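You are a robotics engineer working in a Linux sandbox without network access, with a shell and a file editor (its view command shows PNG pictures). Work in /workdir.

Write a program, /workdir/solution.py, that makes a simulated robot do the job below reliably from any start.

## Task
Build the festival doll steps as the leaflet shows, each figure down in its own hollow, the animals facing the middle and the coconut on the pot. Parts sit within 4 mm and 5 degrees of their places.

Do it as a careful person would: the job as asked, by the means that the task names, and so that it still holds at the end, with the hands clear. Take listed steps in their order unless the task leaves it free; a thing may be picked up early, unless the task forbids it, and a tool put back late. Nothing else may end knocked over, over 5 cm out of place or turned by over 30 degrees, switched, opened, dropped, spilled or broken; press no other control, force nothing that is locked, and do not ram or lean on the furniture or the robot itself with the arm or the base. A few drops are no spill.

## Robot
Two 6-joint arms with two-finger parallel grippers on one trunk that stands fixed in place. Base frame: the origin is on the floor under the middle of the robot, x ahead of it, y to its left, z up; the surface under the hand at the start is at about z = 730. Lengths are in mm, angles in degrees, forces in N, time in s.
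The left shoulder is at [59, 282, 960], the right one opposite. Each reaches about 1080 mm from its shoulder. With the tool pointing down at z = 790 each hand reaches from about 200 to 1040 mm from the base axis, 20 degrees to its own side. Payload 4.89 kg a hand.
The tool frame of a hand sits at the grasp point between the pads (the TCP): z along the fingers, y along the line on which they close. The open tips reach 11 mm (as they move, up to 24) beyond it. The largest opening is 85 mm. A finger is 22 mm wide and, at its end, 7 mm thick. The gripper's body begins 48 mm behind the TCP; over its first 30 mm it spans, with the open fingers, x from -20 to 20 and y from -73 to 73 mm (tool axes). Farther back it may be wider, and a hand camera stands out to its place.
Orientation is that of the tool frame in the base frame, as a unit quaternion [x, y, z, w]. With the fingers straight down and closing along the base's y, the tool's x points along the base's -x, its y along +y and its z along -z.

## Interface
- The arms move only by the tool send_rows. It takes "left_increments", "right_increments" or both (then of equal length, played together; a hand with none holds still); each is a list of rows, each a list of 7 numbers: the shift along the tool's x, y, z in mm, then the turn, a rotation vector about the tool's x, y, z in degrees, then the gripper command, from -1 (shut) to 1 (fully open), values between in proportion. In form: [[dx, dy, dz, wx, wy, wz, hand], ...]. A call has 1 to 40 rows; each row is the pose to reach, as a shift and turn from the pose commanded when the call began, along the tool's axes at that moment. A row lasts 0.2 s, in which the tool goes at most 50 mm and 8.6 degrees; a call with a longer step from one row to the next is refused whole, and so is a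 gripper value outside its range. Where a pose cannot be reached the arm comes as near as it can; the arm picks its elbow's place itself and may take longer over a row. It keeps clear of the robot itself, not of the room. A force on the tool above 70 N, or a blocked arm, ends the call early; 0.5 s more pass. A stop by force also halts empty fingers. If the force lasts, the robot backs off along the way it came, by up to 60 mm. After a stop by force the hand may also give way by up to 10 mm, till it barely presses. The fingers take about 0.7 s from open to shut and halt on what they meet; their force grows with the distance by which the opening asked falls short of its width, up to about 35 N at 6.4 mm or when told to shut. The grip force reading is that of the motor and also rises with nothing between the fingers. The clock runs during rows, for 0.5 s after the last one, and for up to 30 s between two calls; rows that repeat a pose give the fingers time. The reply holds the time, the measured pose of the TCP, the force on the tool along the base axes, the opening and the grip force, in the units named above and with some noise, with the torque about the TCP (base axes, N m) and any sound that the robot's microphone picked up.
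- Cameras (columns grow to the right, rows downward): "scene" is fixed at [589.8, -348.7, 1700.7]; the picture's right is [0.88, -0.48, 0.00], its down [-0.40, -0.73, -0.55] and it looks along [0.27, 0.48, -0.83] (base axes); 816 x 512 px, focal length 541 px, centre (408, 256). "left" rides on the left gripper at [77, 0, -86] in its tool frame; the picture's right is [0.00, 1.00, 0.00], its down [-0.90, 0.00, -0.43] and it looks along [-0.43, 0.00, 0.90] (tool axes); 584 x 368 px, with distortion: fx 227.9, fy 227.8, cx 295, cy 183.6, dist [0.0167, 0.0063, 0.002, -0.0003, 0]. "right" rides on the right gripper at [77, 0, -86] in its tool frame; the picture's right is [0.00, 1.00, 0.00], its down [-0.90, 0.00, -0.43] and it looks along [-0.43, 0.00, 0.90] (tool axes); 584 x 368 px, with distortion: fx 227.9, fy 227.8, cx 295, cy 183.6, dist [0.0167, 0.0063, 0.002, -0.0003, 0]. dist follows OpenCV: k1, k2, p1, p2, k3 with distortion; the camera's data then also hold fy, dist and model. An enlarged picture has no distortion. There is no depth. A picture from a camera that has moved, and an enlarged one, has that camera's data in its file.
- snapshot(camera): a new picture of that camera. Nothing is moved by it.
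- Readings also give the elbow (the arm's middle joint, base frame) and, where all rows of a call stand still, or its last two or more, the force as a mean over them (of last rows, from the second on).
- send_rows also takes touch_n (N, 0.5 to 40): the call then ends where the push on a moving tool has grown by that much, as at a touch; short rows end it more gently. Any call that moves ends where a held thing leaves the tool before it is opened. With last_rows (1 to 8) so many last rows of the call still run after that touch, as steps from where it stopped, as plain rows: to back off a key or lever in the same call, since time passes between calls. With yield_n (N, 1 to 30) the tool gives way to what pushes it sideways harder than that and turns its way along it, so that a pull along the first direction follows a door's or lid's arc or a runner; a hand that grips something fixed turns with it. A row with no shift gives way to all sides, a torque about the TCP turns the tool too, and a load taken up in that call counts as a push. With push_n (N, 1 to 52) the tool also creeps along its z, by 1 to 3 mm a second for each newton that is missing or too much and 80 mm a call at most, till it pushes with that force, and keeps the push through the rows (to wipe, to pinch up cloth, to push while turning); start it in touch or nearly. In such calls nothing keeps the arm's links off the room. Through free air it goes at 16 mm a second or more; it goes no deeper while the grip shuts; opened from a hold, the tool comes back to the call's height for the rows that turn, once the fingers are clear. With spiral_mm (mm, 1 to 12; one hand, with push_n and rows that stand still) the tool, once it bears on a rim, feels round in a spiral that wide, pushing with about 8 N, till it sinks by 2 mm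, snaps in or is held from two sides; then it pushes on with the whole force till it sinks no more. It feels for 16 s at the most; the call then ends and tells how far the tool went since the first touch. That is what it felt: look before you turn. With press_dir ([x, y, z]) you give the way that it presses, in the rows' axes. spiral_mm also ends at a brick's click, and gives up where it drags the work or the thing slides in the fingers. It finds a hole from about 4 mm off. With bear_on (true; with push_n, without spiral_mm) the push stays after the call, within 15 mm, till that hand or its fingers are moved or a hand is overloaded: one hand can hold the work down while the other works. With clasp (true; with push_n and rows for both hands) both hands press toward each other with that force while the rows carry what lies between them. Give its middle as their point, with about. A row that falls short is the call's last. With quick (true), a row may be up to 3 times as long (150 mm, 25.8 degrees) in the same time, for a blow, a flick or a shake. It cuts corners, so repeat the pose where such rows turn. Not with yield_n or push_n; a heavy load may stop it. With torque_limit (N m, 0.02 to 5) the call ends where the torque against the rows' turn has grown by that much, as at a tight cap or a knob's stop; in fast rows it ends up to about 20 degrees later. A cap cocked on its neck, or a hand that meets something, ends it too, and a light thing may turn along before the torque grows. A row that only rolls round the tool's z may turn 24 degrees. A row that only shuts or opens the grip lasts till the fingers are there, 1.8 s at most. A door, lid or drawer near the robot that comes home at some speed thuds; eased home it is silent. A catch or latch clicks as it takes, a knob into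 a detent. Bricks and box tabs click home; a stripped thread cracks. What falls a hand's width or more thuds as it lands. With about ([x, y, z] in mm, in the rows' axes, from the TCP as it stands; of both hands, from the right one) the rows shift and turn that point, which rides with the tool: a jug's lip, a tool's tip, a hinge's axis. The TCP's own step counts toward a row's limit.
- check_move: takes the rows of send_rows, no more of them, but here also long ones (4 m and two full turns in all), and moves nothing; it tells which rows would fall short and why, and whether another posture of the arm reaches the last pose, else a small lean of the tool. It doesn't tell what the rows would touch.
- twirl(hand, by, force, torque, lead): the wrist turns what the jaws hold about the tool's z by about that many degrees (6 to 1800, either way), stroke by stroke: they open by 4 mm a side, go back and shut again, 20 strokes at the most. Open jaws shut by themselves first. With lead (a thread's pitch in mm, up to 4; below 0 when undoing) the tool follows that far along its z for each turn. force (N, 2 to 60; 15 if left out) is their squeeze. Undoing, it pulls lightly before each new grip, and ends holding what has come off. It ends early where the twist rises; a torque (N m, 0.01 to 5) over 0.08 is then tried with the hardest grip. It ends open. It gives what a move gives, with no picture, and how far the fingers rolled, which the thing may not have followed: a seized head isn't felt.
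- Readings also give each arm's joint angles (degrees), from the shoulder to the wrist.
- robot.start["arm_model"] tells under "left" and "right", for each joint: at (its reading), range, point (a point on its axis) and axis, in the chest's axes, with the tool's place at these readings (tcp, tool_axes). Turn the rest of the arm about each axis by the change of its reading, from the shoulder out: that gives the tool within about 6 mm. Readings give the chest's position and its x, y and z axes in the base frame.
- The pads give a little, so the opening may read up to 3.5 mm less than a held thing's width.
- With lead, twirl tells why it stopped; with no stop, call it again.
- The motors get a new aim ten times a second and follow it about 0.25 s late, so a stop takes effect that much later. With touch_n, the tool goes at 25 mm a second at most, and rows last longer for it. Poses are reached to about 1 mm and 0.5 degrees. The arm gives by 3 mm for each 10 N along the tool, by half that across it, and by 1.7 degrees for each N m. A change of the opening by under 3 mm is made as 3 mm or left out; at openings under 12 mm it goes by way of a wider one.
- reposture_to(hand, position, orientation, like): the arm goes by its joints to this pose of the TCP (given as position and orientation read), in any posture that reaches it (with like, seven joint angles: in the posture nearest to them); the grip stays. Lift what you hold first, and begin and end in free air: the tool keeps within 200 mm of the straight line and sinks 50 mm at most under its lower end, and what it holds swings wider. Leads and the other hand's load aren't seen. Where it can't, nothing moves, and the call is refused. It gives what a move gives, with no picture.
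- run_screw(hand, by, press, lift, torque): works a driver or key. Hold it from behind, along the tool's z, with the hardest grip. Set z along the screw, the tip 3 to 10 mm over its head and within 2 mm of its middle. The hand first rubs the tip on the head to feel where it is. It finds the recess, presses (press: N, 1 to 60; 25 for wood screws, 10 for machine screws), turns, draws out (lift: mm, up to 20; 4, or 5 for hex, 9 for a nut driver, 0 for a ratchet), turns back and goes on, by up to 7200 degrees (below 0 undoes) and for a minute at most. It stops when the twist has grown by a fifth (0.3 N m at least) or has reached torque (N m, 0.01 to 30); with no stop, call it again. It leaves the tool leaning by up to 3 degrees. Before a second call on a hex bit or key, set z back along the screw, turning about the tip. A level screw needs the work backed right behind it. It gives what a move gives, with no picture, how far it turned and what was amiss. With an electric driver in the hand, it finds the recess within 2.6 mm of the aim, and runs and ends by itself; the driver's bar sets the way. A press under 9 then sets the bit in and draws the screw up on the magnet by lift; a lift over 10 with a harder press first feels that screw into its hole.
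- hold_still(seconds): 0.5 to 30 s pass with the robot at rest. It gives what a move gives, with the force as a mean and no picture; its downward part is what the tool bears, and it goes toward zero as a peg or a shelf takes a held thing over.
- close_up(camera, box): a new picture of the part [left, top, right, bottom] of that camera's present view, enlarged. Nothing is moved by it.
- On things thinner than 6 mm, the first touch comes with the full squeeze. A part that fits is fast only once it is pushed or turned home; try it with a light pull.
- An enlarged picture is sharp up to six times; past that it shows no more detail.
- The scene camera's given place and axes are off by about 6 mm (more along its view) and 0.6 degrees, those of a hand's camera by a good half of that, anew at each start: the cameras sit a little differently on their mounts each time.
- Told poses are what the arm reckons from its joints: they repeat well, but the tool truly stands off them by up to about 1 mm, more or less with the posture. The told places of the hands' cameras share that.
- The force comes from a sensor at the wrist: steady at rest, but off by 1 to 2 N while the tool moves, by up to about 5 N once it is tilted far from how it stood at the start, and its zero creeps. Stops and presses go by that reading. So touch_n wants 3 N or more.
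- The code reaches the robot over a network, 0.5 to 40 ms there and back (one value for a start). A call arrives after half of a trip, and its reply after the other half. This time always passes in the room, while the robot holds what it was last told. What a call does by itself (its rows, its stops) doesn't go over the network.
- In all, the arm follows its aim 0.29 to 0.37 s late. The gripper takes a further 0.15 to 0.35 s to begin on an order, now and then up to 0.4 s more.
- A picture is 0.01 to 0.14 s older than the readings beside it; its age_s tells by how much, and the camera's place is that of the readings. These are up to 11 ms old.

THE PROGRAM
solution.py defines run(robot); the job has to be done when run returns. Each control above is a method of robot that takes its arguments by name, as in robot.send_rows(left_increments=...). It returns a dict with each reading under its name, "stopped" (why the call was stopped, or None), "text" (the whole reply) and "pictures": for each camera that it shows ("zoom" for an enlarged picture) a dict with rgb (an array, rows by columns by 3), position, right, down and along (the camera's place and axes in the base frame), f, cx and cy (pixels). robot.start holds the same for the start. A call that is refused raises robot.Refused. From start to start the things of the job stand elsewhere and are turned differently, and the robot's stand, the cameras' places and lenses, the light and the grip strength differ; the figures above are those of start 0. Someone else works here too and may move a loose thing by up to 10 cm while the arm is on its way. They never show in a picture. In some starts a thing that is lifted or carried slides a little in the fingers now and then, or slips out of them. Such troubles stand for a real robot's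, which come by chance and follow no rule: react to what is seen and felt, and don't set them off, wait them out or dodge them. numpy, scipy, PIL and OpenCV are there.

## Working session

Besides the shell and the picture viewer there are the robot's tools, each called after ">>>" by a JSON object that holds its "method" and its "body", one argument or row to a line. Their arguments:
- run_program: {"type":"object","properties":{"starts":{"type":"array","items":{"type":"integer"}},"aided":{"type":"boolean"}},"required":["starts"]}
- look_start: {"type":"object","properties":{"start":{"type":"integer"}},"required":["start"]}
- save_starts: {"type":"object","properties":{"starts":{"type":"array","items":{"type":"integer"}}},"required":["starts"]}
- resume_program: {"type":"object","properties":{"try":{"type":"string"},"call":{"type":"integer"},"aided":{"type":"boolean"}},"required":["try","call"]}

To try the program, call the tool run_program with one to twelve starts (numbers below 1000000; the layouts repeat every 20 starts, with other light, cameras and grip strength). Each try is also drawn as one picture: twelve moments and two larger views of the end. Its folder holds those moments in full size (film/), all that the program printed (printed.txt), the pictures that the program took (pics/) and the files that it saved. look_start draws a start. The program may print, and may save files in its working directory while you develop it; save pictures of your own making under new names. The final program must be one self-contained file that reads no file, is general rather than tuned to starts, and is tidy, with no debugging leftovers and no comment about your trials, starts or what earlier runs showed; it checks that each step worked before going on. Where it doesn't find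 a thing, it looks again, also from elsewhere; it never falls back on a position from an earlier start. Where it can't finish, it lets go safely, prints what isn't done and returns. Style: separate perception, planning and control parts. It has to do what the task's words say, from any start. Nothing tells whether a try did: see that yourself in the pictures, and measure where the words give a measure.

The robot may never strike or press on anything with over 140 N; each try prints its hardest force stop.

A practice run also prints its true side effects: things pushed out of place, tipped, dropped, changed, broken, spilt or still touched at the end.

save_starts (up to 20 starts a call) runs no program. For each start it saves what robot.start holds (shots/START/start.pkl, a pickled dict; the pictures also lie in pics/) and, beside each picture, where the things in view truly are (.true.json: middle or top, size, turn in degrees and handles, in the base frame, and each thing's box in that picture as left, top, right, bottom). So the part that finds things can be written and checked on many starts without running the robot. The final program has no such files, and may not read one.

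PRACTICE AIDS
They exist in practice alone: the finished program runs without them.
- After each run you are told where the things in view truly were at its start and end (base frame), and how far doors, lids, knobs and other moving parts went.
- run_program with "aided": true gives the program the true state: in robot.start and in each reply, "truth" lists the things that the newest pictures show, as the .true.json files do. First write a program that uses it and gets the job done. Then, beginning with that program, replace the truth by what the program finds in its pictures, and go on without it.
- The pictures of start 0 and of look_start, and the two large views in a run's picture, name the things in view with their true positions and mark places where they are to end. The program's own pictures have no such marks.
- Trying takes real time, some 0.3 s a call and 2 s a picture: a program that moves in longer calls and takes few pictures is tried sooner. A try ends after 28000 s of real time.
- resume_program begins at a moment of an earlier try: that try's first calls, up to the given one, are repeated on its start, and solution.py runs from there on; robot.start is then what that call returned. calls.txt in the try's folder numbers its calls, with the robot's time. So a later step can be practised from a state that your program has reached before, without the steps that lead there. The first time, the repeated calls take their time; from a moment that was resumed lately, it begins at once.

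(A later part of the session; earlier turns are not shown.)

```bash
cd /workdir; cat src/c_body.py src/d_vision.py
```

```text
# =============================================================================
# Model of the robot
# =============================================================================

FULL_OPENING = 85.2
CAMERA_ON_TOOL = frame(np.array([[0, 1, 0], [-0.9024, 0, -0.431], [-0.431, 0, 0.9024]]).T, (77, 0, -87))
TOOL_DOWN = turn(Y, 180)


def fingertip(width):
    """How far the finger tips reach beyond the TCP at this opening."""
    return np.sqrt(57.5 ** 2 - (37 - (85.4 - width) / 2) ** 2) - 33.3


@functools.cache
def gripper(width, with_camera=True):
    """The hand at this opening, in the tool frame."""
    y, tip = width / 2, fingertip(width)
    knuckle = np.interp(width, (0, 34, 85), (61, 66, 74))
    pad = box(-11, 11, y, y + 7, tip - 37.5, tip)
    backing = np.vstack([box(-11, 11, y + 6, y + 8, tip - 40, tip - 4), box(-11, 11, y + 6, y + 13, tip - 40, tip - 12)])
    follower = np.vstack([box(-14, 14, y + 2, y + 14, tip - 52, tip - 38), box(-14, 14, y + 20, y + 32, tip - 56, tip - 44)])
    links = np.vstack([box(-20, 20, y + 2, y + 32, tip - 56, tip - 50), box(-20, 20, 8, knuckle, -85, -60)])
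    finger = [pad, backing, follower, links]
    palm = np.vstack([box(-20, 20, -22, 22, -47, -45), lathe([(40, -88), (42, -175)], 12)])
    camera = [box(60, 99, -14, 14, -118, -76), box(0, 62, -14, 14, -125, -100), box(-56, -30, -22, 22, -125, -75)]
    return Solids(finger + [part * (1, -1, 1) for part in finger] + [palm] + (camera if with_camera else []))


@functools.cache
def gripper_points(width):
    solids = gripper(width)
    fine, coarse = solids.surface(8)[0], solids.surface(16)[0]
    rims = np.vstack([along(a, b, 6 if index < 8 else 18) for index, a, b, _, _ in solids.edges()])
    rims = rims[solids.gap(rims) > -0.1]
    return np.vstack([fine[fine[:, 2] > -30], coarse[coarse[:, 2] <= -30], rims, np.unique(solids.corners, axis=0)])


class Arm:
    """Kinematics of one arm, in the elbow-up posture. Its six joint angles come in rows."""

    UPPER, FORE, SIDEWAYS, WRIST, HAND = 425.0, 392.2, 134.0, 100.0, 242.0
    LOWEST = np.array([-100, -60, 9, -55, 18, -171])
    HIGHEST = np.array([100, 100, 145, 255, 162, 171])

    def __init__(self, name):
        self.name = name
        self.side = 1 if name == "left" else -1
        self.shoulder = np.array([60.0, 420.0 * self.side, 960.0])

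    def _chain(self, joints):
        swing, lift, elbow, pitch, bend, roll = np.radians(np.atleast_2d(joints)).T[..., None]
        out = X * np.cos(swing) - self.side * Y * np.sin(swing)
        inward = -self.side * np.cross(Z, out)

        def ray(angle):
            return out * np.sin(angle) + Z * np.cos(angle)

        at_elbow = self.shoulder + 7 * inward + self.UPPER * ray(lift)
        at_wrist = at_elbow + self.FORE * ray(lift + elbow)
        at_bend = at_wrist + (self.SIDEWAYS - 7) * inward
        link = ray(lift + elbow - pitch + np.pi / 2)
        centre = at_bend + self.WRIST * link
        z = -ray(lift + elbow - pitch) * np.sin(bend) + inward * np.cos(bend)
        x = -link * np.cos(roll) + self.side * np.cross(z, link) * np.sin(roll)
        tool = np.tile(np.eye(4), (len(z), 1, 1))
        tool[:, :3] = np.stack([x, np.cross(z, x), z, centre + self.HAND * z], axis=2)
        rods = [(self.shoulder + 138 * inward, at_elbow + 131 * inward, 60), (at_elbow, at_wrist, 45),
                (at_wrist - 15 * inward, at_bend, 45), (at_bend - 15 * link, centre, 45), (centre - 20 * z, centre + 60 * z, 45)]
        return tool, rods

    def tool(self, joints):
        return self._chain(joints)[0]

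    def balls(self, joints):
        """Centres (for each row of angles) and radii of balls that fill the links."""
        centres, radii = [], []
        for a, b, radius in self._chain(joints)[1]:
            for share in np.linspace(0, 1, int(np.linalg.norm(b[0] - a[0]) / 40) + 2):
                centres.append(a + share * (b - a))
                radii.append(radius + 3)
        return np.stack(centres, axis=1), np.array(radii, float)

    def solids(self, joints):
        knob = ball(0, 0, 0, 1.05)[::2]
        return Solids([np.vstack([a + radius * knob, b + radius * knob]) for a, b, radius in self._chain(joints)[1]])

    def solve(self, poses):
        """Joint angles for tool poses, and which of the poses can be reached."""
        poses = np.reshape(poses, (-1, 4, 4))
        x, z = poses[:, :3, 0], poses[:, :3, 2]
        centre = poses[:, :3, 3] - self.HAND * z - self.shoulder
        radius = np.maximum(np.hypot(centre[:, 0], centre[:, 1]), self.SIDEWAYS)
        yaw = np.arctan2(centre[:, 1], centre[:, 0]) + self.side * np.arcsin(self.SIDEWAYS / radius)
        out = np.c_[np.cos(yaw), np.sin(yaw), 0 * yaw]
        across = np.cross(Z, out)
        link = unit(np.cross(z, across))
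        ahead, up = dot(centre - self.WRIST * link, out), (centre - self.WRIST * link)[:, 2]
        elbow = np.arccos(np.clip((ahead ** 2 + up ** 2 - self.UPPER ** 2 - self.FORE ** 2) / (2 * self.UPPER * self.FORE), -1, 1))
        lift = np.arctan2(ahead, up) - np.arctan2(self.FORE * np.sin(elbow), self.UPPER + self.FORE * np.cos(elbow))
        pitch = lift + elbow + np.pi / 2 - np.arctan2(dot(link, out), link[:, 2])
        bend = np.arccos(np.clip(-self.side * dot(z, across), -1, 1))
        roll = self.side * np.arctan2(dot(np.cross(link, x), z), -dot(link, x))
        joints = np.degrees(np.c_[-self.side * yaw, lift, elbow, pitch, bend, roll])
        joints[:, 3] = wrap(joints[:, 3] - 100) + 100
        return joints, ((joints > self.LOWEST) & (joints < self.HIGHEST)).all(1)

    def strain(self, joints):
        """A cost that grows toward the end of the arm's reach and the limits of its wrist."""
        return (np.maximum(30 - joints[:, 2], 0) / 8) ** 2 + (np.maximum(np.abs(joints[:, 4] - 90) - 50, 0) / 12) ** 2 \
            + (np.maximum(np.abs(joints[:, 5]) - 150, 0) / 12) ** 2


# =============================================================================
# Perception: laying the models onto pictures
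# =============================================================================

# Each colour is a stretch in the plane of log(red / green) and log(blue / green), with its
# width, and a range of log brightness.
COLOURS = {
    "beige": ((0.05, -0.15), (0.10, -0.21), 0.07, (-0.8, 1)),
    "pale": ((0.20, -0.31), (0.34, -0.46), 0.07, (-1.2, 1)),
    "wood": ((0.22, -0.32), (0.42, -0.62), 0.08, (-2, 1)),
    "brown": ((0.26, -0.24), (0.45, -0.38), 0.07, (-2, -0.5)),
    "gold": ((0.15, -0.68), (0.42, -0.95), 0.15, (-2, 1)),
    "yellow": ((0.12, -0.58), (0.25, -1.20), 0.12, (-1.4, 1)),
    "orange": ((0.40, -0.48), (0.65, -0.80), 0.15, (-1.2, 1)),
    "red": ((0.55, -0.10), (1.40, -0.20), 0.14, (-2, 1)),
    "green": ((-0.30, -0.40), (-0.95, -0.90), 0.17, (-2, 1)),
    "teal": ((-0.35, 0.02), (-1.10, 0.08), 0.10, (-2, 1)),
    "blue": ((-0.15, 0.30), (-0.60, 0.65), 0.14, (-2, 1)),
    "purple": ((0.22, 0.28), (0.50, 0.85), 0.14, (-2, 1)),
    "grey": ((0.00, 0.06), (0.10, -0.06), 0.07, (-1.7, -0.25)),
    "white": ((0.00, 0.00), (0.04, -0.08), 0.06, (-0.7, 1)),
    "pink": ((0.22, -0.03), (0.45, -0.03), 0.08, (-1.2, 1)),
    "dark": ((0.00, 0.00), (0.00, -0.02), 0.10, (-3, -0.3)),
}
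BASE_TINT = np.array([1.37, 1.0, 0.60])
DIRECTIONS = 8
FACES, HALO, EDGES = 44, 20, 72
SIGHTS = spiral(160)


class View:
    """A picture, the place of its camera and the parts of the robot that may stand in its way."""

    def __init__(self, camera, picture, correction, gains, robot_parts):
        u, _, v = np.linalg.svd(np.array([picture["right"], picture["down"], picture["along"]]).T)
        self.camera = camera
        self.told = frame(u @ v, picture["position"])
        self.pose = self.told @ correction
        self.focal, self.centre = picture["f"], np.array([picture["cx"], picture["cy"]]) - 0.5
        self.rgb = np.asarray(picture["rgb"], np.uint8)
        self.size = np.array(self.rgb.shape[1::-1])
        self.robot_parts = robot_parts
        self.smooth = cv2.GaussianBlur(self.rgb * np.asarray(gains, np.float32), (0, 0), 0.8)
        self.smooth /= np.percentile(self.smooth[::4, ::4].max(2), 90) + 1
        self.tones = np.log(self.smooth + np.float32(0.3))
        self.fresh, self.atlases = 1, {}

    @property
    def eye(self):
        return self.pose[:3, 3]

    def project(self, points, pose=None):
        local = carry(inverse(self.pose if pose is None else pose), points)
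        return self.centre + self.focal * local[..., :2] / np.maximum(local[..., 2:], 1.0)

    def scale(self, points):
        """Pixels to the mm at these points."""
        return self.focal / np.maximum((points - self.eye) @ self.pose[:3, 2], 1.0)

    def gradients(self, points, normals):
        """How fast the points' pixels move along the normals as the points shift."""
        inward = -dot(normals, self.project(points) - self.centre) / self.focal
        return self.scale(points)[:, None] * np.c_[normals, inward] @ self.pose[:3, :3].T

    def shows(self, points, others=()):
        pixels = self.project(points)
        shown = ((pixels > 3) & (pixels < self.size - 4)).all(1)
        parts = [*self.robot_parts, *others]
        if shown.any() and parts:
            middles = np.array([pose[:3, :3] @ solids.middle + pose[:3, 3] for solids, pose in parts])
            low, high = points[shown].min(0), points[shown].max(0)
            misses = off_line(middles, self.eye, (low + high) / 2) - np.linalg.norm(high - low) / 2
            for k, (solids, pose) in enumerate(parts):
                if misses[k] < solids.radius:
                    local, skin = inverse(pose), -1.0 if k < len(self.robot_parts) else 0.3
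                    shown[shown] = ~solids.hides(carry(local, points[shown]), carry(local, self.eye), skin)
        return shown

    def read(self, image, pixels):
        return cv2.remap(image, pixels.astype(np.float32), None, cv2.INTER_LINEAR)

    def colours(self):
        """For each colour, how well each pixel agrees with it, in per cent."""
        red, green, blue = np.log(self.smooth + np.float32(0.08)).transpose(2, 0, 1)
        u, v, light = red - green, blue - green, (red + green + blue) / 3
        maps = []
        for (u0, v0), (u1, v1), width, (darkest, brightest) in COLOURS.values():
            du, dv = u1 - u0, v1 - v0
            share = np.clip(((u - u0) * du + (v - v0) * dv) / (du * du + dv * dv), 0, 1)
            off = ((u - u0 - share * du) ** 2 + (v - v0 - share * dv) ** 2) / width ** 2
            maps.append(100.5 * np.exp(-0.5 * (off + ((light - np.clip(light, darkest, brightest)) / 0.2) ** 2)))
        return np.array(maps, np.uint8)

    def discount(self, parts):
        """Marks the edges that known things explain, so that searches pass over them."""
        self.fresh, self.atlases = np.ones(self.rgb.shape[:2], np.uint8), {}
        for k, (shape, pose) in enumerate(parts):
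            points = carry(pose, shape.edge_points[shape.seen_edges(carry(inverse(pose), self.eye))[0]])
            points = points[self.shows(points, parts[:k] + parts[k + 1:])]
            for (u, v), scale in zip(self.project(points), self.scale(points)):
                cv2.circle(self.fresh, (round(u), round(v)), round(1 + 0.6 * shape.spacing * scale), 0, -1)

    def atlas(self, slack):
        """The colour maps, then maps of the edges of each direction, all forgiving this many pixels."""
        if slack not in self.atlases:
            gx, gy = (cv2.Sobel(self.tones, cv2.CV_32F, *order, scale=0.25) for order in ((1, 0), (0, 1)))
            xx, yy, xy = (gx * gx).sum(2), (gy * gy).sum(2), (gx * gy).sum(2)
            strength = (xx + yy) / (xx + yy + 0.12 ** 2) * self.fresh
            disc = cv2.getStructuringElement(cv2.MORPH_ELLIPSE, (2 * slack - 1, 2 * slack - 1))
            maps = [cv2.blur(colour, (slack | 1, slack | 1)) for colour in self.colours]
            for angle in np.arange(DIRECTIONS) * 2 * np.pi / DIRECTIONS:
                agree = ((xx - yy) * float(np.cos(angle)) + 2 * xy * float(np.sin(angle))) / (xx + yy + 1e-9)
                edges = cv2.GaussianBlur(cv2.dilate(strength * np.maximum(agree, 0) ** 2, disc), (0, 0), 0.4 * slack)
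                maps.append(100 * edges - 50 * cv2.blur(edges, (8 * slack + 1, 8 * slack + 1)))
            stride = (slack + 1) // 2
            atlas = np.array([layer[::stride, ::stride].astype(np.int8) for layer in maps])
            atlas[:, [0, -1]] = atlas[:, :, [0, -1]] = 0
            self.atlases[slack] = atlas, stride
        return self.atlases[slack]

    def edge_offsets(self, pixels, normals, reach):
        """How far along each normal the likeliest edge lies, and how clear it is (0 to 1)."""
        steps = np.arange(-np.ceil(reach.max()) - 1.5, np.ceil(reach.max()) + 1.6, 0.5)
        line = pixels[:, None] + steps[:, None] * normals[:, None]
        sideways = 1.5 * normals[:, None, ::-1] * (1, -1)
        profile = sum(self.read(self.tones, line + k * sideways) for k in (-1, 0, 1)) / 3
        slope = np.linalg.norm(profile[:, 4:] - profile[:, :-4], axis=2)
        before, peak, after = slope[:, :-2], slope[:, 1:-1], slope[:, 2:]
        where = steps[3:-3] + 0.25 * (before - after) / np.minimum(before - 2 * peak + after, -1e-6)
        crest = (peak >= before) & (peak > after) & (np.abs(where) < reach[:, None])
        clarity = np.where(crest, peak ** 2 / (peak ** 2 + 0.07 ** 2), 0)
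        best = (clarity * np.sqrt(peak) * np.exp(-np.minimum((where / reach[:, None]) ** 2, 1))).argmax(1)[:, None]
        return np.take_along_axis(where, best, 1)[:, 0], np.take_along_axis(clarity, best, 1)[:, 0]


@dataclass
class Guess:
    """Shapes that move as one, and how far they may be off along and about the axes of a pivot."""
    parts: list
    pivot: np.ndarray
    spread: tuple
    step: np.ndarray = field(default_factory=lambda: np.zeros(6))

    @property
    def motion(self):
        return self.pivot @ twist(self.step) @ inverse(self.pivot)

    @property
    def pose(self):
        return self.motion @ self.parts[0][1]

    def placed(self):
        return [(shape, self.motion @ pose) for shape, pose in self.parts]


def edges_in_view(view, shape, pose, others, reach):
    """The shape's edge points that show, the edge pixels found near them, their normals, offsets and clarity."""
    index, _ = shape.seen_edges(carry(inverse(pose), view.eye))
    points = carry(pose, shape.edge_points[index])
    shown = view.shows(points, others)
    points, tangents = points[shown], shape.edge_tangents[index[shown]] @ pose[:3, :3].T
    pixels = view.project(points)
    run = view.project(points + tangents) - pixels
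    broadside = np.linalg.norm(run, axis=1) > 0.25 * view.scale(points)
    points, pixels, normals = points[broadside], pixels[broadside], unit(run[broadside, ::-1] * (1, -1))
    if not len(points):
        return None
    offsets, clarity = view.edge_offsets(pixels, normals, np.clip(reach * view.scale(points), 1.5, 30))
    return points, pixels + offsets[:, None] * normals, normals, offsets, clarity


def leverage(pivot, points, gradients):
    """How the misfits change as the points shift along and turn about the pivot's axes."""
    return np.c_[gradients @ pivot[:3, :3], np.radians(np.cross(points - pivot[:3, 3], gradients) @ pivot[:3, :3])]


def fit(guesses, views, others=(), reaches=(3.0, 1.5, 0.8), loose_cameras=None):
    """Moves the guesses (and loose cameras, given with their spreads) till the edges agree with the pictures."""
    loose_cameras = loose_cameras or {}
    cameras = {name: np.zeros(6) for name in loose_cameras}
    steps = [guess.step for guess in guesses] + list(cameras.values())
    stiffness = np.concatenate([guess.spread for guess in guesses] + list(loose_cameras.values())) ** -2.0
    first_poses = [view.pose for view in views]
    for reach in reaches:
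        placed = [(k, part) for k, guess in enumerate(guesses) for part in guess.placed()]
        matches = []
        for view, (k, part) in itertools.product(views, placed):
            found = edges_in_view(view, *part, [p for _, p in placed if p is not part] + list(others), reach)
            if found:
                matches.append((view, k, carry(inverse(guesses[k].motion), found[0]), found[1], found[2], found[4], part[0].tolerance))
        for _ in range(4):
            normal, pull = np.diag(stiffness), stiffness * np.concatenate(steps)
            for view, k, points, targets, normals, clarity, tolerance in matches:
                points = carry(guesses[k].motion, points)
                misfit, scale, gradients = dot(view.project(points) - targets, normals), view.scale(points), view.gradients(points, normals)
                jacobian = np.zeros((len(points), len(stiffness)))
                jacobian[:, 6 * k:6 * k + 6] = leverage(guesses[k].pivot @ shift(*guesses[k].step[:3]), points, gradients)
                if view.camera in cameras:
                    j = 6 * (len(guesses) + list(cameras).index(view.camera))
                    jacobian[:, j:j + 6] = -leverage(view.pose, points, gradients)
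                noise = np.hypot(0.2, tolerance * scale)
                outlier = np.maximum(1.5 * noise, 0.3 * (reach - 0.8) * scale)
                weight = clarity / (1 + (misfit / outlier) ** 2) / noise ** 2 * min(0.25, 40 / len(points))
                normal += jacobian.T @ (weight[:, None] * jacobian)
                pull += jacobian.T @ (weight * misfit)
            for step, change in zip(steps, np.linalg.solve(normal, pull).reshape(-1, 6)):
                step -= change
            for view, pose in zip(views, first_poses):
                if view.camera in cameras:
                    view.pose = pose @ twist(cameras[view.camera])
    return cameras


def edge_support(shape, pose, views, others=()):
    """The share of the shape's edges that the pictures bear out, along its worst axis, and the length in view."""
    found, total, count = np.zeros(3), np.full(3, 1e-6), 0
    for view in views:
        edges = edges_in_view(view, shape, pose, others, 3 * shape.tolerance)
        if edges:
            points, _, normals, offsets, clarity = edges
            slack = np.hypot(0.8, 2 * shape.tolerance * view.scale(points))
            weights = (unit(view.gradients(points, normals)) @ pose[:3, :3]) ** 2 + 0.02
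            found += (clarity * np.exp(-0.5 * (offsets / slack) ** 2)) @ weights
            total += weights.sum(0)
            count += len(points)
    return (found / total).min(), count * shape.spacing


def colour_support(shape, pose, views, others=()):
    """The share of the shape's surface in view that has its colour."""
    found, count = 0.0, 0
    for view in views:
        points, channels, _ = stencil(shape, int(sight_index(shape, carry(inverse(pose), view.eye))))
        points, channels = carry(pose, points[:FACES]), channels[:FACES]
        shown = view.shows(points, others)
        column, row = view.project(points[shown]).round().astype(int).T
        found += np.sqrt(view.colours[channels[shown], row, column] / 100).sum()
        count += shown.sum()
    return found / max(count, 1)


def sight_index(shape, eyes):
    """Which of the SIGHTS is nearest to each camera place, given in the shape's frame."""
    return ((eyes - shape.middle) @ SIGHTS.T).argmax(-1)


@functools.cache
def stencil(shape, index):
    """What to expect from one side: points on faces, just outside and on edges; the colours of the
    first two sorts, and the directions of the edges."""
    rng = np.random.default_rng(0)
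    eye = shape.middle + SIGHTS[index] * (300 + shape.radius)
    channel = np.array([list(COLOURS).index(name) for name in shape.face_colours])
    facing = np.maximum(dot(shape.face_normals, unit(eye - shape.face_points)), 0) + 1e-6
    faces = rng.choice(len(facing), 2 * FACES, p=facing / facing.sum())
    faces = faces[np.argsort(shape.hides(shape.face_points[faces], eye), kind="stable")[:FACES]]
    edges, outline = shape.seen_edges(eye)
    sight = unit(eye - shape.edge_points[edges])
    sideways = np.cross(shape.edge_tangents[edges], sight)
    length = np.linalg.norm(sideways, axis=1)
    rim = rng.choice(len(edges), 2 * HALO, p=length * outline / np.sum(length * outline))
    outward = unit(sideways[rim]) * np.sign(dot(sideways[rim], shape.edge_normals[edges[rim]].sum(1)))[:, None]
    halo = shape.edge_points[edges[rim]] + (2.5 + 0.05 * shape.radius) * outward
    halo = halo[np.argsort(shape.hides(halo - 100 * sight[rim], eye), kind="stable")[:HALO]]
    nearest = np.linalg.norm(np.cross(halo[:, None] - shape.face_points[faces], SIGHTS[index]), axis=2).argmin(1)
    telling = length[:, None] * (unit(sideways) ** 2 + 0.02)
    edges = edges[np.searchsorted(np.cumsum((telling / telling.sum(0)).mean(1)), (np.arange(EDGES) + 0.5) / EDGES)]
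    return (np.vstack([shape.face_points[faces], halo, shape.edge_points[edges]]).astype(np.float32),
            np.r_[channel[faces], channel[faces][nearest]].astype(np.int32), shape.edge_tangents[edges].astype(np.float32))


def rate(shape, views, poses, slack):
    """Scores many poses of a shape at once, forgiving `slack` mm."""
    weights = np.repeat((0.5 / FACES, -0.3 / HALO, 1 / EDGES), (FACES, HALO, EDGES)).astype(np.float32) / 100
    middles = poses[:, :3, :3] @ shape.middle + poses[:, :3, 3]
    total, count = np.zeros((2, len(poses)))
    for view in views:
        pixels, scale = view.project(middles), view.scale(middles)
        share = np.clip(np.minimum(pixels, view.size - pixels).min(1) / np.minimum(shape.radius * scale, 80), 0, 1)
        inside = np.flatnonzero(share > 0.2)
        if not len(inside):
            continue
        wanted = slack * np.median(scale[inside])
        atlas, stride = view.atlas(min((2, 3, 5, 8, 13), key=lambda size: abs(np.log(size / wanted))))
        height, width = atlas.shape[1:]
        focal, (u0, v0) = np.float32(view.focal / stride), np.float32(view.centre / stride + 0.5)
        for some in np.array_split(inside, len(inside) // 2000 + 1):
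            local = (inverse(view.pose) @ poses[some]).astype(np.float32)
            rotation, origin = local[:, :3, :3], local[:, :3, 3:]
            sides, which = np.unique(sight_index(shape, -(origin * rotation).sum(1)), return_inverse=True)
            points, colours, tangents = (np.array(column)[which] for column in zip(*(stencil(shape, int(k)) for k in sides)))
            x, y, z = (rotation @ points.transpose(0, 2, 1) + origin).transpose(1, 0, 2)
            dx, dy, dz = (rotation @ tangents.transpose(0, 2, 1)).transpose(1, 0, 2)
            x, y = x / np.maximum(z, 1), y / np.maximum(z, 1)
            angle = np.arctan2(dx - x[:, -EDGES:] * dz, y[:, -EDGES:] * dz - dy)
            channel = np.c_[colours, len(COLOURS) + np.rint(angle * np.float32(DIRECTIONS / np.pi)).astype(np.int32) % DIRECTIONS]
            column = np.clip(x * focal + u0, 0, width - 1).astype(np.int32)
            row = np.clip(y * focal + v0, 0, height - 1).astype(np.int32)
            total[some] += share[some] * (atlas.take((channel * height + row) * width + column) @ weights)
            count[some] += share[some]
    return total / np.maximum(count, 1)


def colour_evidence(shape, views, points):
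    """How much the pictures show the shape's colours about each of the points."""
    names, shares = np.unique(shape.face_colours, return_counts=True)
    total, count = np.zeros((2, len(points)))
    for view in views:
        size = 2 * round(min(0.4 * shape.radius, 20) * np.median(view.scale(points))) + 1
        evidence = sum(np.sqrt(share * cv2.blur(view.colours[list(COLOURS).index(name)], (size, size)).astype(np.float32))
                       for name, share in zip(names, (shares / shares.sum()).tolist()))
        inside = view.shows(points)
        column, row = view.project(points[inside]).round().astype(int).T
        total[inside] += evidence[row, column]
        count[inside] += 1
    return total / np.maximum(count, 1)


def best_poses(kind, views, poses, slack, freedom, count, axes=np.eye(3)):
    """Breeds the best few distinct poses from those given. `freedom` weighs shifts along and turns about the axes."""
    shape, rng = kind.shape, np.random.default_rng(0)
    for fineness, kept in ((1, 30), (0.7, 14), (0.5, 7), (0.35, 4), (0.25, 2), (0.2, 1)):
        poses = poses[np.argsort(-rate(shape, views, poses, slack * fineness))[:600 * count]]
        sideways = poses[:, :3, 1] * {1: 1, 2: np.sign(poses[:, :3, 1] @ (0.6, 0.8, 0))[:, None]}.get(kind.fold, 0)
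        marks = np.c_[poses[:, :3, :3] @ shape.middle + poses[:, :3, 3], 0.7 * shape.radius * sideways, 25 * poses[:, :3, 2]]
        alive, chosen = np.ones(len(poses), bool), []
        while alive.any() and len(chosen) < kept * count:
            chosen.append(alive.argmax())
            alive &= np.linalg.norm(marks - marks[chosen[-1]], axis=1) > 2.2 * slack
        poses = np.repeat(poses[chosen], 12 * np.count_nonzero(freedom), axis=0)
        steps = rng.normal(size=(len(poses), 6)) * freedom * rng.uniform(0.2, 0.9, (len(poses), 1)) * slack * fineness
        steps[::len(poses) // len(chosen)] = 0
        middles = poses[:, :3, :3] @ shape.middle + poses[:, :3, 3] + steps[:, :3] @ axes.T
        spins = np.einsum("nij,ni->nj", poses[:, :3, :3], steps[:, 3:] @ axes.T)
        spins /= np.linalg.norm(np.cross(unit(spins)[:, None], np.diag(shape.extent)), axis=(1, 2))[:, None] + 1e-9
        poses[:, :3, :3] = poses[:, :3, :3] @ Rotation.from_rotvec(spins).as_matrix()
        poses[:, :3, 3] = middles - poses[:, :3, :3] @ shape.middle
    return poses[::len(poses) // len(chosen)]
```

```bash
cd /workdir; cat src/e_world.py
```

```text
# =============================================================================
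# Perception: keeping track of the things
# =============================================================================

GOOD_MATCH = 0.27
FALLEN_SPREAD = (4, 4, 3, 8, 8, 8)


def resting_spread(kind):
    """How far a thing that stands upright may be off along and about the base's axes."""
    return 3, 3, 1.2, 0.3, 0.3, 8 if kind.is_figure else 2


def held_spread(kind):
    """How far a held thing may be off along and about the tool's axes."""
    rocking = 2.5 if kind.is_figure else 0.4
    return 3, 0.5, 2, rocking, 4, rocking


@dataclass(eq=False)
class Thing:
    kind: Kind
    pose: np.ndarray

    @property
    def part(self):
        return self.kind.shape, self.pose

    @property
    def middle(self):
        return carry(self.pose, self.kind.shape.middle)

    def corners(self, margin=0.0):
        low, high = self.kind.shape.low - margin, self.kind.shape.high + margin
        return carry(self.pose, box(*np.c_[low, high].ravel()))


class World:
    """What is known of the things on the table."""

    def __init__(self):
        self.things, self.strays = [], []
        self.places = leaflet_places()
        self.fixtures = [(Solids([box(560, 1400, -700, 1000, TABLE_Z - 40, TABLE_Z)]), np.eye(4))]
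        self.unexplored = [(Solids([box(600, 1400, -700, 1000, TABLE_Z, TABLE_Z + 140)]), np.eye(4))]

    def all(self, *kinds):
        return [thing for thing in self.things if thing.kind in kinds]

    @property
    def base(self):
        return self.all(BASE)[0]

    @property
    def stand(self):
        return [self.base] + [place.thing for place in self.places if place.thing]

    def missing(self, kinds):
        return [kind for kind in kinds if len(self.all(kind)) < kind.count]

    def forget(self, thing):
        """Takes a part off the map; it stays among the strays till one of its kind turns up."""
        self.strays.append(thing)
        if thing is not self.base:
            self.things.remove(thing)
        for place in self.places:
            if place.thing is thing:
                place.thing = None

    def add(self, thing):
        self.things.append(thing)
        if strays := [stray for stray in self.strays if stray.kind is thing.kind]:
            self.strays.remove(min(strays, key=lambda stray: apart(stray.pose, thing.pose)[0]))
        for place in self.places:
            if place.kind is thing.kind and not place.thing and self.fits(place, thing):
                place.thing = thing

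    def loose(self, *kinds):
        return [thing for thing in self.all(*kinds) if thing not in self.stand]

    def parts(self, without=()):
        return [thing.part for thing in self.things if thing not in without]

    def obstacles(self, without=()):
        zones = [(Solids([lathe([(130, 0), (130, stray.kind.shape.high[2])], 8)]), shift(*stray.middle[:2], TRAY_Z)) for stray in self.strays]
        return self.parts(without) + self.fixtures + self.unexplored + zones

    def bearer(self, place):
        return place.bearer.thing if place.bearer else self.base

    def crowding(self, kind, pose, reach):
        """The loose parts within reach of such a thing at this pose, the nearest first."""
        points = carry(pose, kind.shape.face_points[::3])
        gaps = {thing: thing.kind.shape.gap(carry(inverse(thing.pose), points)).min() for thing in self.loose(*PARTS)}
        return sorted((thing for thing in gaps if gaps[thing] < reach), key=gaps.get)

    def seat(self, place):
        if place.bearer is None:
            return self.base.pose @ place.offset
        return (place.bearer.thing.pose if place.bearer.thing else self.seat(place.bearer)) @ place.offset

    def seats(self, place):
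        return [self.seat(place) @ spin for spin in place.kind.spins]

    def nearest_seat(self, place, pose):
        return min(self.seats(place), key=lambda seat: apart(seat, pose)[1])

    def move_stand(self, motion):
        for thing in self.stand:
            thing.pose = motion @ thing.pose

    def relief(self):
        """A function that gives the height of the known things under each of many points."""
        corner, cell, heights = np.array([300, -800]), 5, np.full((240, 380), TABLE_Z, np.float32)

        def cells(points):
            return tuple(np.moveaxis(np.clip((points[..., :2] - corner) / cell, 0, np.array(heights.shape) - 1).astype(int), -1, 0))

        for shape, pose in self.parts():
            points = carry(pose, np.vstack([shape.face_points, shape.edge_points]))
            np.maximum.at(heights, cells(points), points[:, 2])
        heights = cv2.morphologyEx(heights, cv2.MORPH_CLOSE, np.ones((3, 3)))
        return lambda points: heights[cells(points)]

    def fits(self, place, thing, leniency=1.0):
        distance, angle = apart(self.nearest_seat(place, thing.pose), thing.pose)
        return distance < 3 * leniency and (angle if thing.kind.fold else lean(thing.pose)) < 4 * leniency

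    def is_taken(self, thing):
        """Whether a thing would lie inside a known one."""
        shape = thing.kind.shape
        points = carry(thing.pose, (shape.face_points - 2 * shape.face_normals)[::5])
        for other in self.things:
            if np.linalg.norm(other.middle - thing.middle) < other.kind.shape.radius + shape.radius:
                inside = other.kind.shape.gap(carry(inverse(other.pose), points)) < -1
                if inside.mean() > (0.35 if thing.kind.is_figure and other.kind in (BASE, TREAD) else 0.15):
                    return True
        return False


class Perception:
    """Takes pictures and finds the things in them."""

    def __init__(self, robot, hands, world):
        self.robot, self.hands, self.world = robot, hands, world
        self.corrections = {name: np.eye(4) for name in robot.start["pictures"]}
        self.gains = {name: np.ones(3) for name in robot.start["pictures"]}
        self.whole = {name: View(name, picture, np.eye(4), np.ones(3), []) for name, picture in robot.start["pictures"].items()}

    def look(self, camera, points=None):
        """A new picture, enlarged about the points."""
        whole = self.whole[camera]
        low, high = np.zeros(2), whole.size
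        if points is not None:
            told = self.hands[camera].pose @ CAMERA_ON_TOOL if camera in self.hands else whole.told
            pixels = np.clip(whole.project(points, told @ self.corrections[camera]), 0, whole.size)
            size = np.minimum(np.maximum(np.ptp(pixels, axis=0) + 8, whole.size / 5), whole.size)
            low = np.clip((pixels.min(0) + pixels.max(0) - size) / 2, 0, whole.size - size)
            high = low + size
        picture = self.robot.close_up(camera=camera, box=[float(v) for v in (*low, *high)])["pictures"]["zoom"]
        robot_parts = [(gripper(round(hand.width) + 1, name != camera), hand.pose) for name, hand in self.hands.items()]
        robot_parts += [(hand.arm.solids(hand.joints), np.eye(4)) for name, hand in self.hands.items() if name != camera]
        return View(camera, picture, self.corrections[camera], self.gains[camera], robot_parts)

    def look_over(self, camera, area, tiles):
        """Enlarged pictures of an area, so many along each of its sides."""
        middle, first, second = area
        centres = (2 * np.arange(tiles) + 1) / tiles - 1
        first, second, reach = np.array(first), np.array(second), 1 / tiles + 25 / np.linalg.norm(first)
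        return [self.look(camera, middle + box(a - reach, a + reach, b - reach, b + reach, -1, 1) @ np.array([first, second, 25 * Z]) + 20 * Z)
                for a in centres for b in centres]

    def match(self, thing, views, pose=None):
        """How well the pictures bear out a thing (0 to 1), or None if it hardly shows."""
        shape, pose, others = thing.kind.shape, thing.pose if pose is None else pose, self.world.parts([thing])
        edges, length = edge_support(shape, pose, views, others)
        colours = colour_support(shape, pose, views, others)
        return None if length < 2 * shape.radius else edges * (1 if thing.kind in KEPT_ON else colours)

    def calibrate(self, camera, views):
        """Finds how a hand's camera sits on its mount and tints its pictures, from several views of the base."""
        base = Guess([self.world.base.part], self.world.base.pose, (10, 10, 1, 0.15, 0.15, 3))
        step = fit([base], views, reaches=(12, 9, 6, 4, 2, 1, 0.8), loose_cameras={camera: (4, 4, 10, 0.5, 0.5, 0.5)})[camera]
        if edge_support(BASE.shape, base.pose, views)[0] < 0.65:
            return False
        self.corrections[camera] = self.corrections[camera] @ twist(step)
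        self.world.base.pose = base.pose
        top = carry(base.pose, grid(BASE_HEIGHT * Z, 60 * X, 80 * Y, 10))
        tint = np.median(np.vstack([view.read(view.smooth, view.project(top)[None])[0] for view in views]), axis=0)
        self.gains[camera] = self.gains[camera] * BASE_TINT * tint[1] / tint
        return True

    def seeds(self, kind, views, area, fallen):
        """Many poses in which such a thing may lie in an area, mostly where its colours show."""
        shape, relief, rng = kind.shape, self.world.relief(), np.random.default_rng(len(views))
        places = grid(*area, 4)
        places[:, 2] = relief(places) if fallen else area[0][2]
        evidence = colour_evidence(shape, views, places + min(shape.middle[2], 15 if fallen else np.inf) * Z) + 1e-3
        likelihood = (evidence / evidence.max()) ** (6 if kind.is_figure else 2)
        count = (8000 if kind.is_figure else 40000) * (6 if fallen else 1)
        places = places[rng.choice(len(places), count, p=likelihood / likelihood.sum())]
        rotations = Rotation.from_rotvec(rng.uniform(0, 2 * np.pi, (count, 1)) * Z)
        if fallen:
            tipping = rng.normal(size=(count, 3)) * rng.choice((0.01, 0.01, 0.1, 0.25, 1.0), (count, 1))
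            rests = np.array(kind.rests)[rng.integers(len(kind.rests), size=count), :3, :3]
            rotations = rotations * Rotation.from_rotvec(tipping) * Rotation.from_matrix(rests)
        poses = np.tile(np.eye(4, dtype=np.float32), (count, 1, 1))
        poses[:, :3, :3] = rotations.as_matrix()
        poses[:, :3, 3] = places - poses[:, :3, :3] @ shape.middle * (1, 1, 0)
        if fallen:
            probes = np.vstack([points[rng.choice(len(points), 24)] for points in (shape.corners, shape.face_points)]).astype(np.float32)
            for some in np.array_split(poses, count // 4000):
                points = probes @ some[:, :3, :3].transpose(0, 2, 1) + some[:, None, :3, 3]
                sunk = np.sort(relief(points) - points[..., 2], axis=1)
                some[:, 2, 3] += sunk[np.arange(len(some)), rng.choice((-1, -1, -3, -8), len(some))]
        return poses

    def candidates(self, kind, views, area, fallen):
        """Likely poses of such a thing in an area, fitted to the pictures."""
        shape, seeds = kind.shape, self.seeds(kind, views, area, fallen)
        freedom, spread = ((1, 1, 1, 1, 1, 1), FALLEN_SPREAD) if fallen else ((1, 1, 0, 0, 0, 1), resting_spread(kind))
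        poses = best_poses(kind, views, seeds, 4 if kind.is_figure else 7, freedom, 10 if fallen else kind.count + 3)
        for pose in poses[:1] if kind in KEPT_ON else poses:
            guess = Guess([(shape, pose.astype(float))], shift(*carry(pose, shape.middle)), spread)
            fit([guess], views, self.world.parts())
            yield guess.pose

    def discover(self, kinds, views, area, fallen=False):
        """Adds the missing things of these kinds that show in an area, the clearest first."""
        world = self.world
        for view in views:
            view.discount(world.parts())
        options = [Thing(kind, pose) for kind in world.missing(kinds) for pose in self.candidates(kind, views, area, fallen)]
        for bar in (1.7 * GOOD_MATCH, 1.3 * GOOD_MATCH, GOOD_MATCH):
            options = [thing for thing in options if world.missing([thing.kind]) and not world.is_taken(thing)]
            scores = {thing: (self.match(thing, views) or 0) * (1 if lean(thing.pose) < 10 else 0.85) for thing in options}
            for thing in sorted(options, key=scores.get, reverse=True):
                if scores[thing] > bar and world.missing([thing.kind]) and not world.is_taken(thing):
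                    world.add(thing)

    def refit(self, thing, views, pivot, spread, ranges):
        """How well a thing matches, and where, when it is let shift along and turn about the pivot's axes within these ranges."""
        shape, rng = thing.kind.shape, np.random.default_rng(0)
        steps = rng.uniform(-1, 1, (3000, 6)) * ranges * np.repeat((1, min(1, 45 / shape.radius)), 3)
        seeds = np.tile(np.eye(4), (len(steps), 1, 1))
        seeds[:, :3, 3], seeds[:, :3, :3] = steps[:, :3], Rotation.from_rotvec(steps[:, 3:], degrees=True).as_matrix()
        starts = best_poses(thing.kind, views, pivot @ seeds @ inverse(pivot) @ thing.pose, 2, np.sign(ranges), 3, pivot[:3, :3])
        options = []
        for start in (thing.pose, *starts):
            guess = Guess([(shape, start)], pivot, spread)
            fit([guess], views, self.world.parts([thing]), (3, 2, 1.2, 0.8))
            options.append((self.match(thing, views, guess.pose) or 0, guess.pose))
        return max(options, key=lambda option: option[0] / (1 + sum(apart(option[1], thing.pose)) / 80))

    def refit_lying(self, thing, views):
        if lean(thing.pose) > 4:
            return self.refit(thing, views, shift(*thing.middle), FALLEN_SPREAD, (6, 6, 4, 12, 12, 12))
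        return self.refit(thing, views, shift(*thing.middle), resting_spread(thing.kind), (12, 12, 0, 0, 0, 25 * (thing.kind.fold > 0)))

    def locate(self, thing, views):
        """Corrects the pose of a thing that should be about where it was; tells whether it is there."""
        score, pose = self.refit_lying(thing, views)
        if score > GOOD_MATCH:
            thing.pose = pose
        return score > GOOD_MATCH

    def locate_held(self, hand, views):
        """Corrects the pose of the held thing, which may have slid between the pads; tells whether it shows there."""
        score, pose = self.refit(hand.load, views, hand.pads, held_spread(hand.load.kind), (14, 0, 14, 0, 25, 0))
        if score > GOOD_MATCH:
            hand.regard(pose)
        return score > GOOD_MATCH

    def locate_stand(self, views, area):
        """Finds the base anew, and takes what is built on it along."""
        world, stand, known = self.world, self.world.stand, self.world.things
        world.things = [thing for thing in known if thing not in stand]
        self.discover([BASE], views, area)
        found, world.things = world.all(BASE), known
        if found and apart(found[0].pose, world.base.pose)[1] < 60:
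            world.move_stand(found[0].pose @ inverse(world.base.pose))

    def gone(self, views, middle, reach):
        """The parts about a point that should show in the pictures and do not."""
        held = [hand.load for hand in self.hands.values()]
        things = [thing for thing in self.world.all(*PARTS) if thing not in held
                  and np.linalg.norm(thing.middle - middle) < reach + thing.kind.shape.radius]
        return [thing for thing in things if colour_support(*thing.part, views, self.world.parts([thing])) < 0.4
                and self.exposure(thing, views) > 0.55 and self.refit_lying(thing, views)[0] < 0.7 * GOOD_MATCH]

    def exposure(self, thing, views):
        """The share of a thing that nothing hides, in the picture that shows most of it."""
        points = carry(thing.pose, thing.kind.shape.face_points[::4])
        return max(view.shows(points, self.world.parts([thing])).mean() for view in views)

    def stand_guess(self, place):
        """The parts of the stand that tell where a place is."""
        things = [thing for thing in self.world.stand if thing is not place.thing
                  and (not thing.kind.is_figure or place.bearer and thing is place.bearer.thing)]
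        return things, Guess([thing.part for thing in things], shift(*self.world.seat(place)[:3, 3]), (3, 3, 1.5, 0.3, 0.3, 1))

    def measure(self, hand, place, views):
        """Corrects the poses of the held thing and of the stand; tells whether the pictures bear out each."""
        thing = hand.load
        things, stand = self.stand_guess(place)
        self.locate_held(hand, views[:1])
        held = Guess([thing.part], hand.pads, held_spread(thing.kind))
        loose = {view.camera: (1.5, 1.5, 1.5, 0.25, 0.25, 0.25) for view in views[1:]}
        fit([held, stand], views, self.world.parts(things + [thing]), (6, 4, 2.5, 1.5, 0.8, 0.8)[0 if loose else 1:], loose)
        self.world.move_stand(stand.motion)
        hand.regard(held.pose)
        return [(score := self.match(part, views)) is None or score > GOOD_MATCH for part in (thing, self.world.bearer(place))]

    def locate_placed(self, place, views):
        """Measures a thing on its place against the stand; tells whether it shows there."""
        thing = place.thing
        things, stand = self.stand_guess(place)
        guess = Guess([thing.part], thing.pose, (2, 2, 0.8, 0.5, 0.5, 3))
        fit([guess, stand], views, self.world.parts(things + [thing]))
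        self.world.move_stand(stand.motion)
        thing.pose = guess.pose
        return (score := self.match(thing, views)) is None or score > GOOD_MATCH
```

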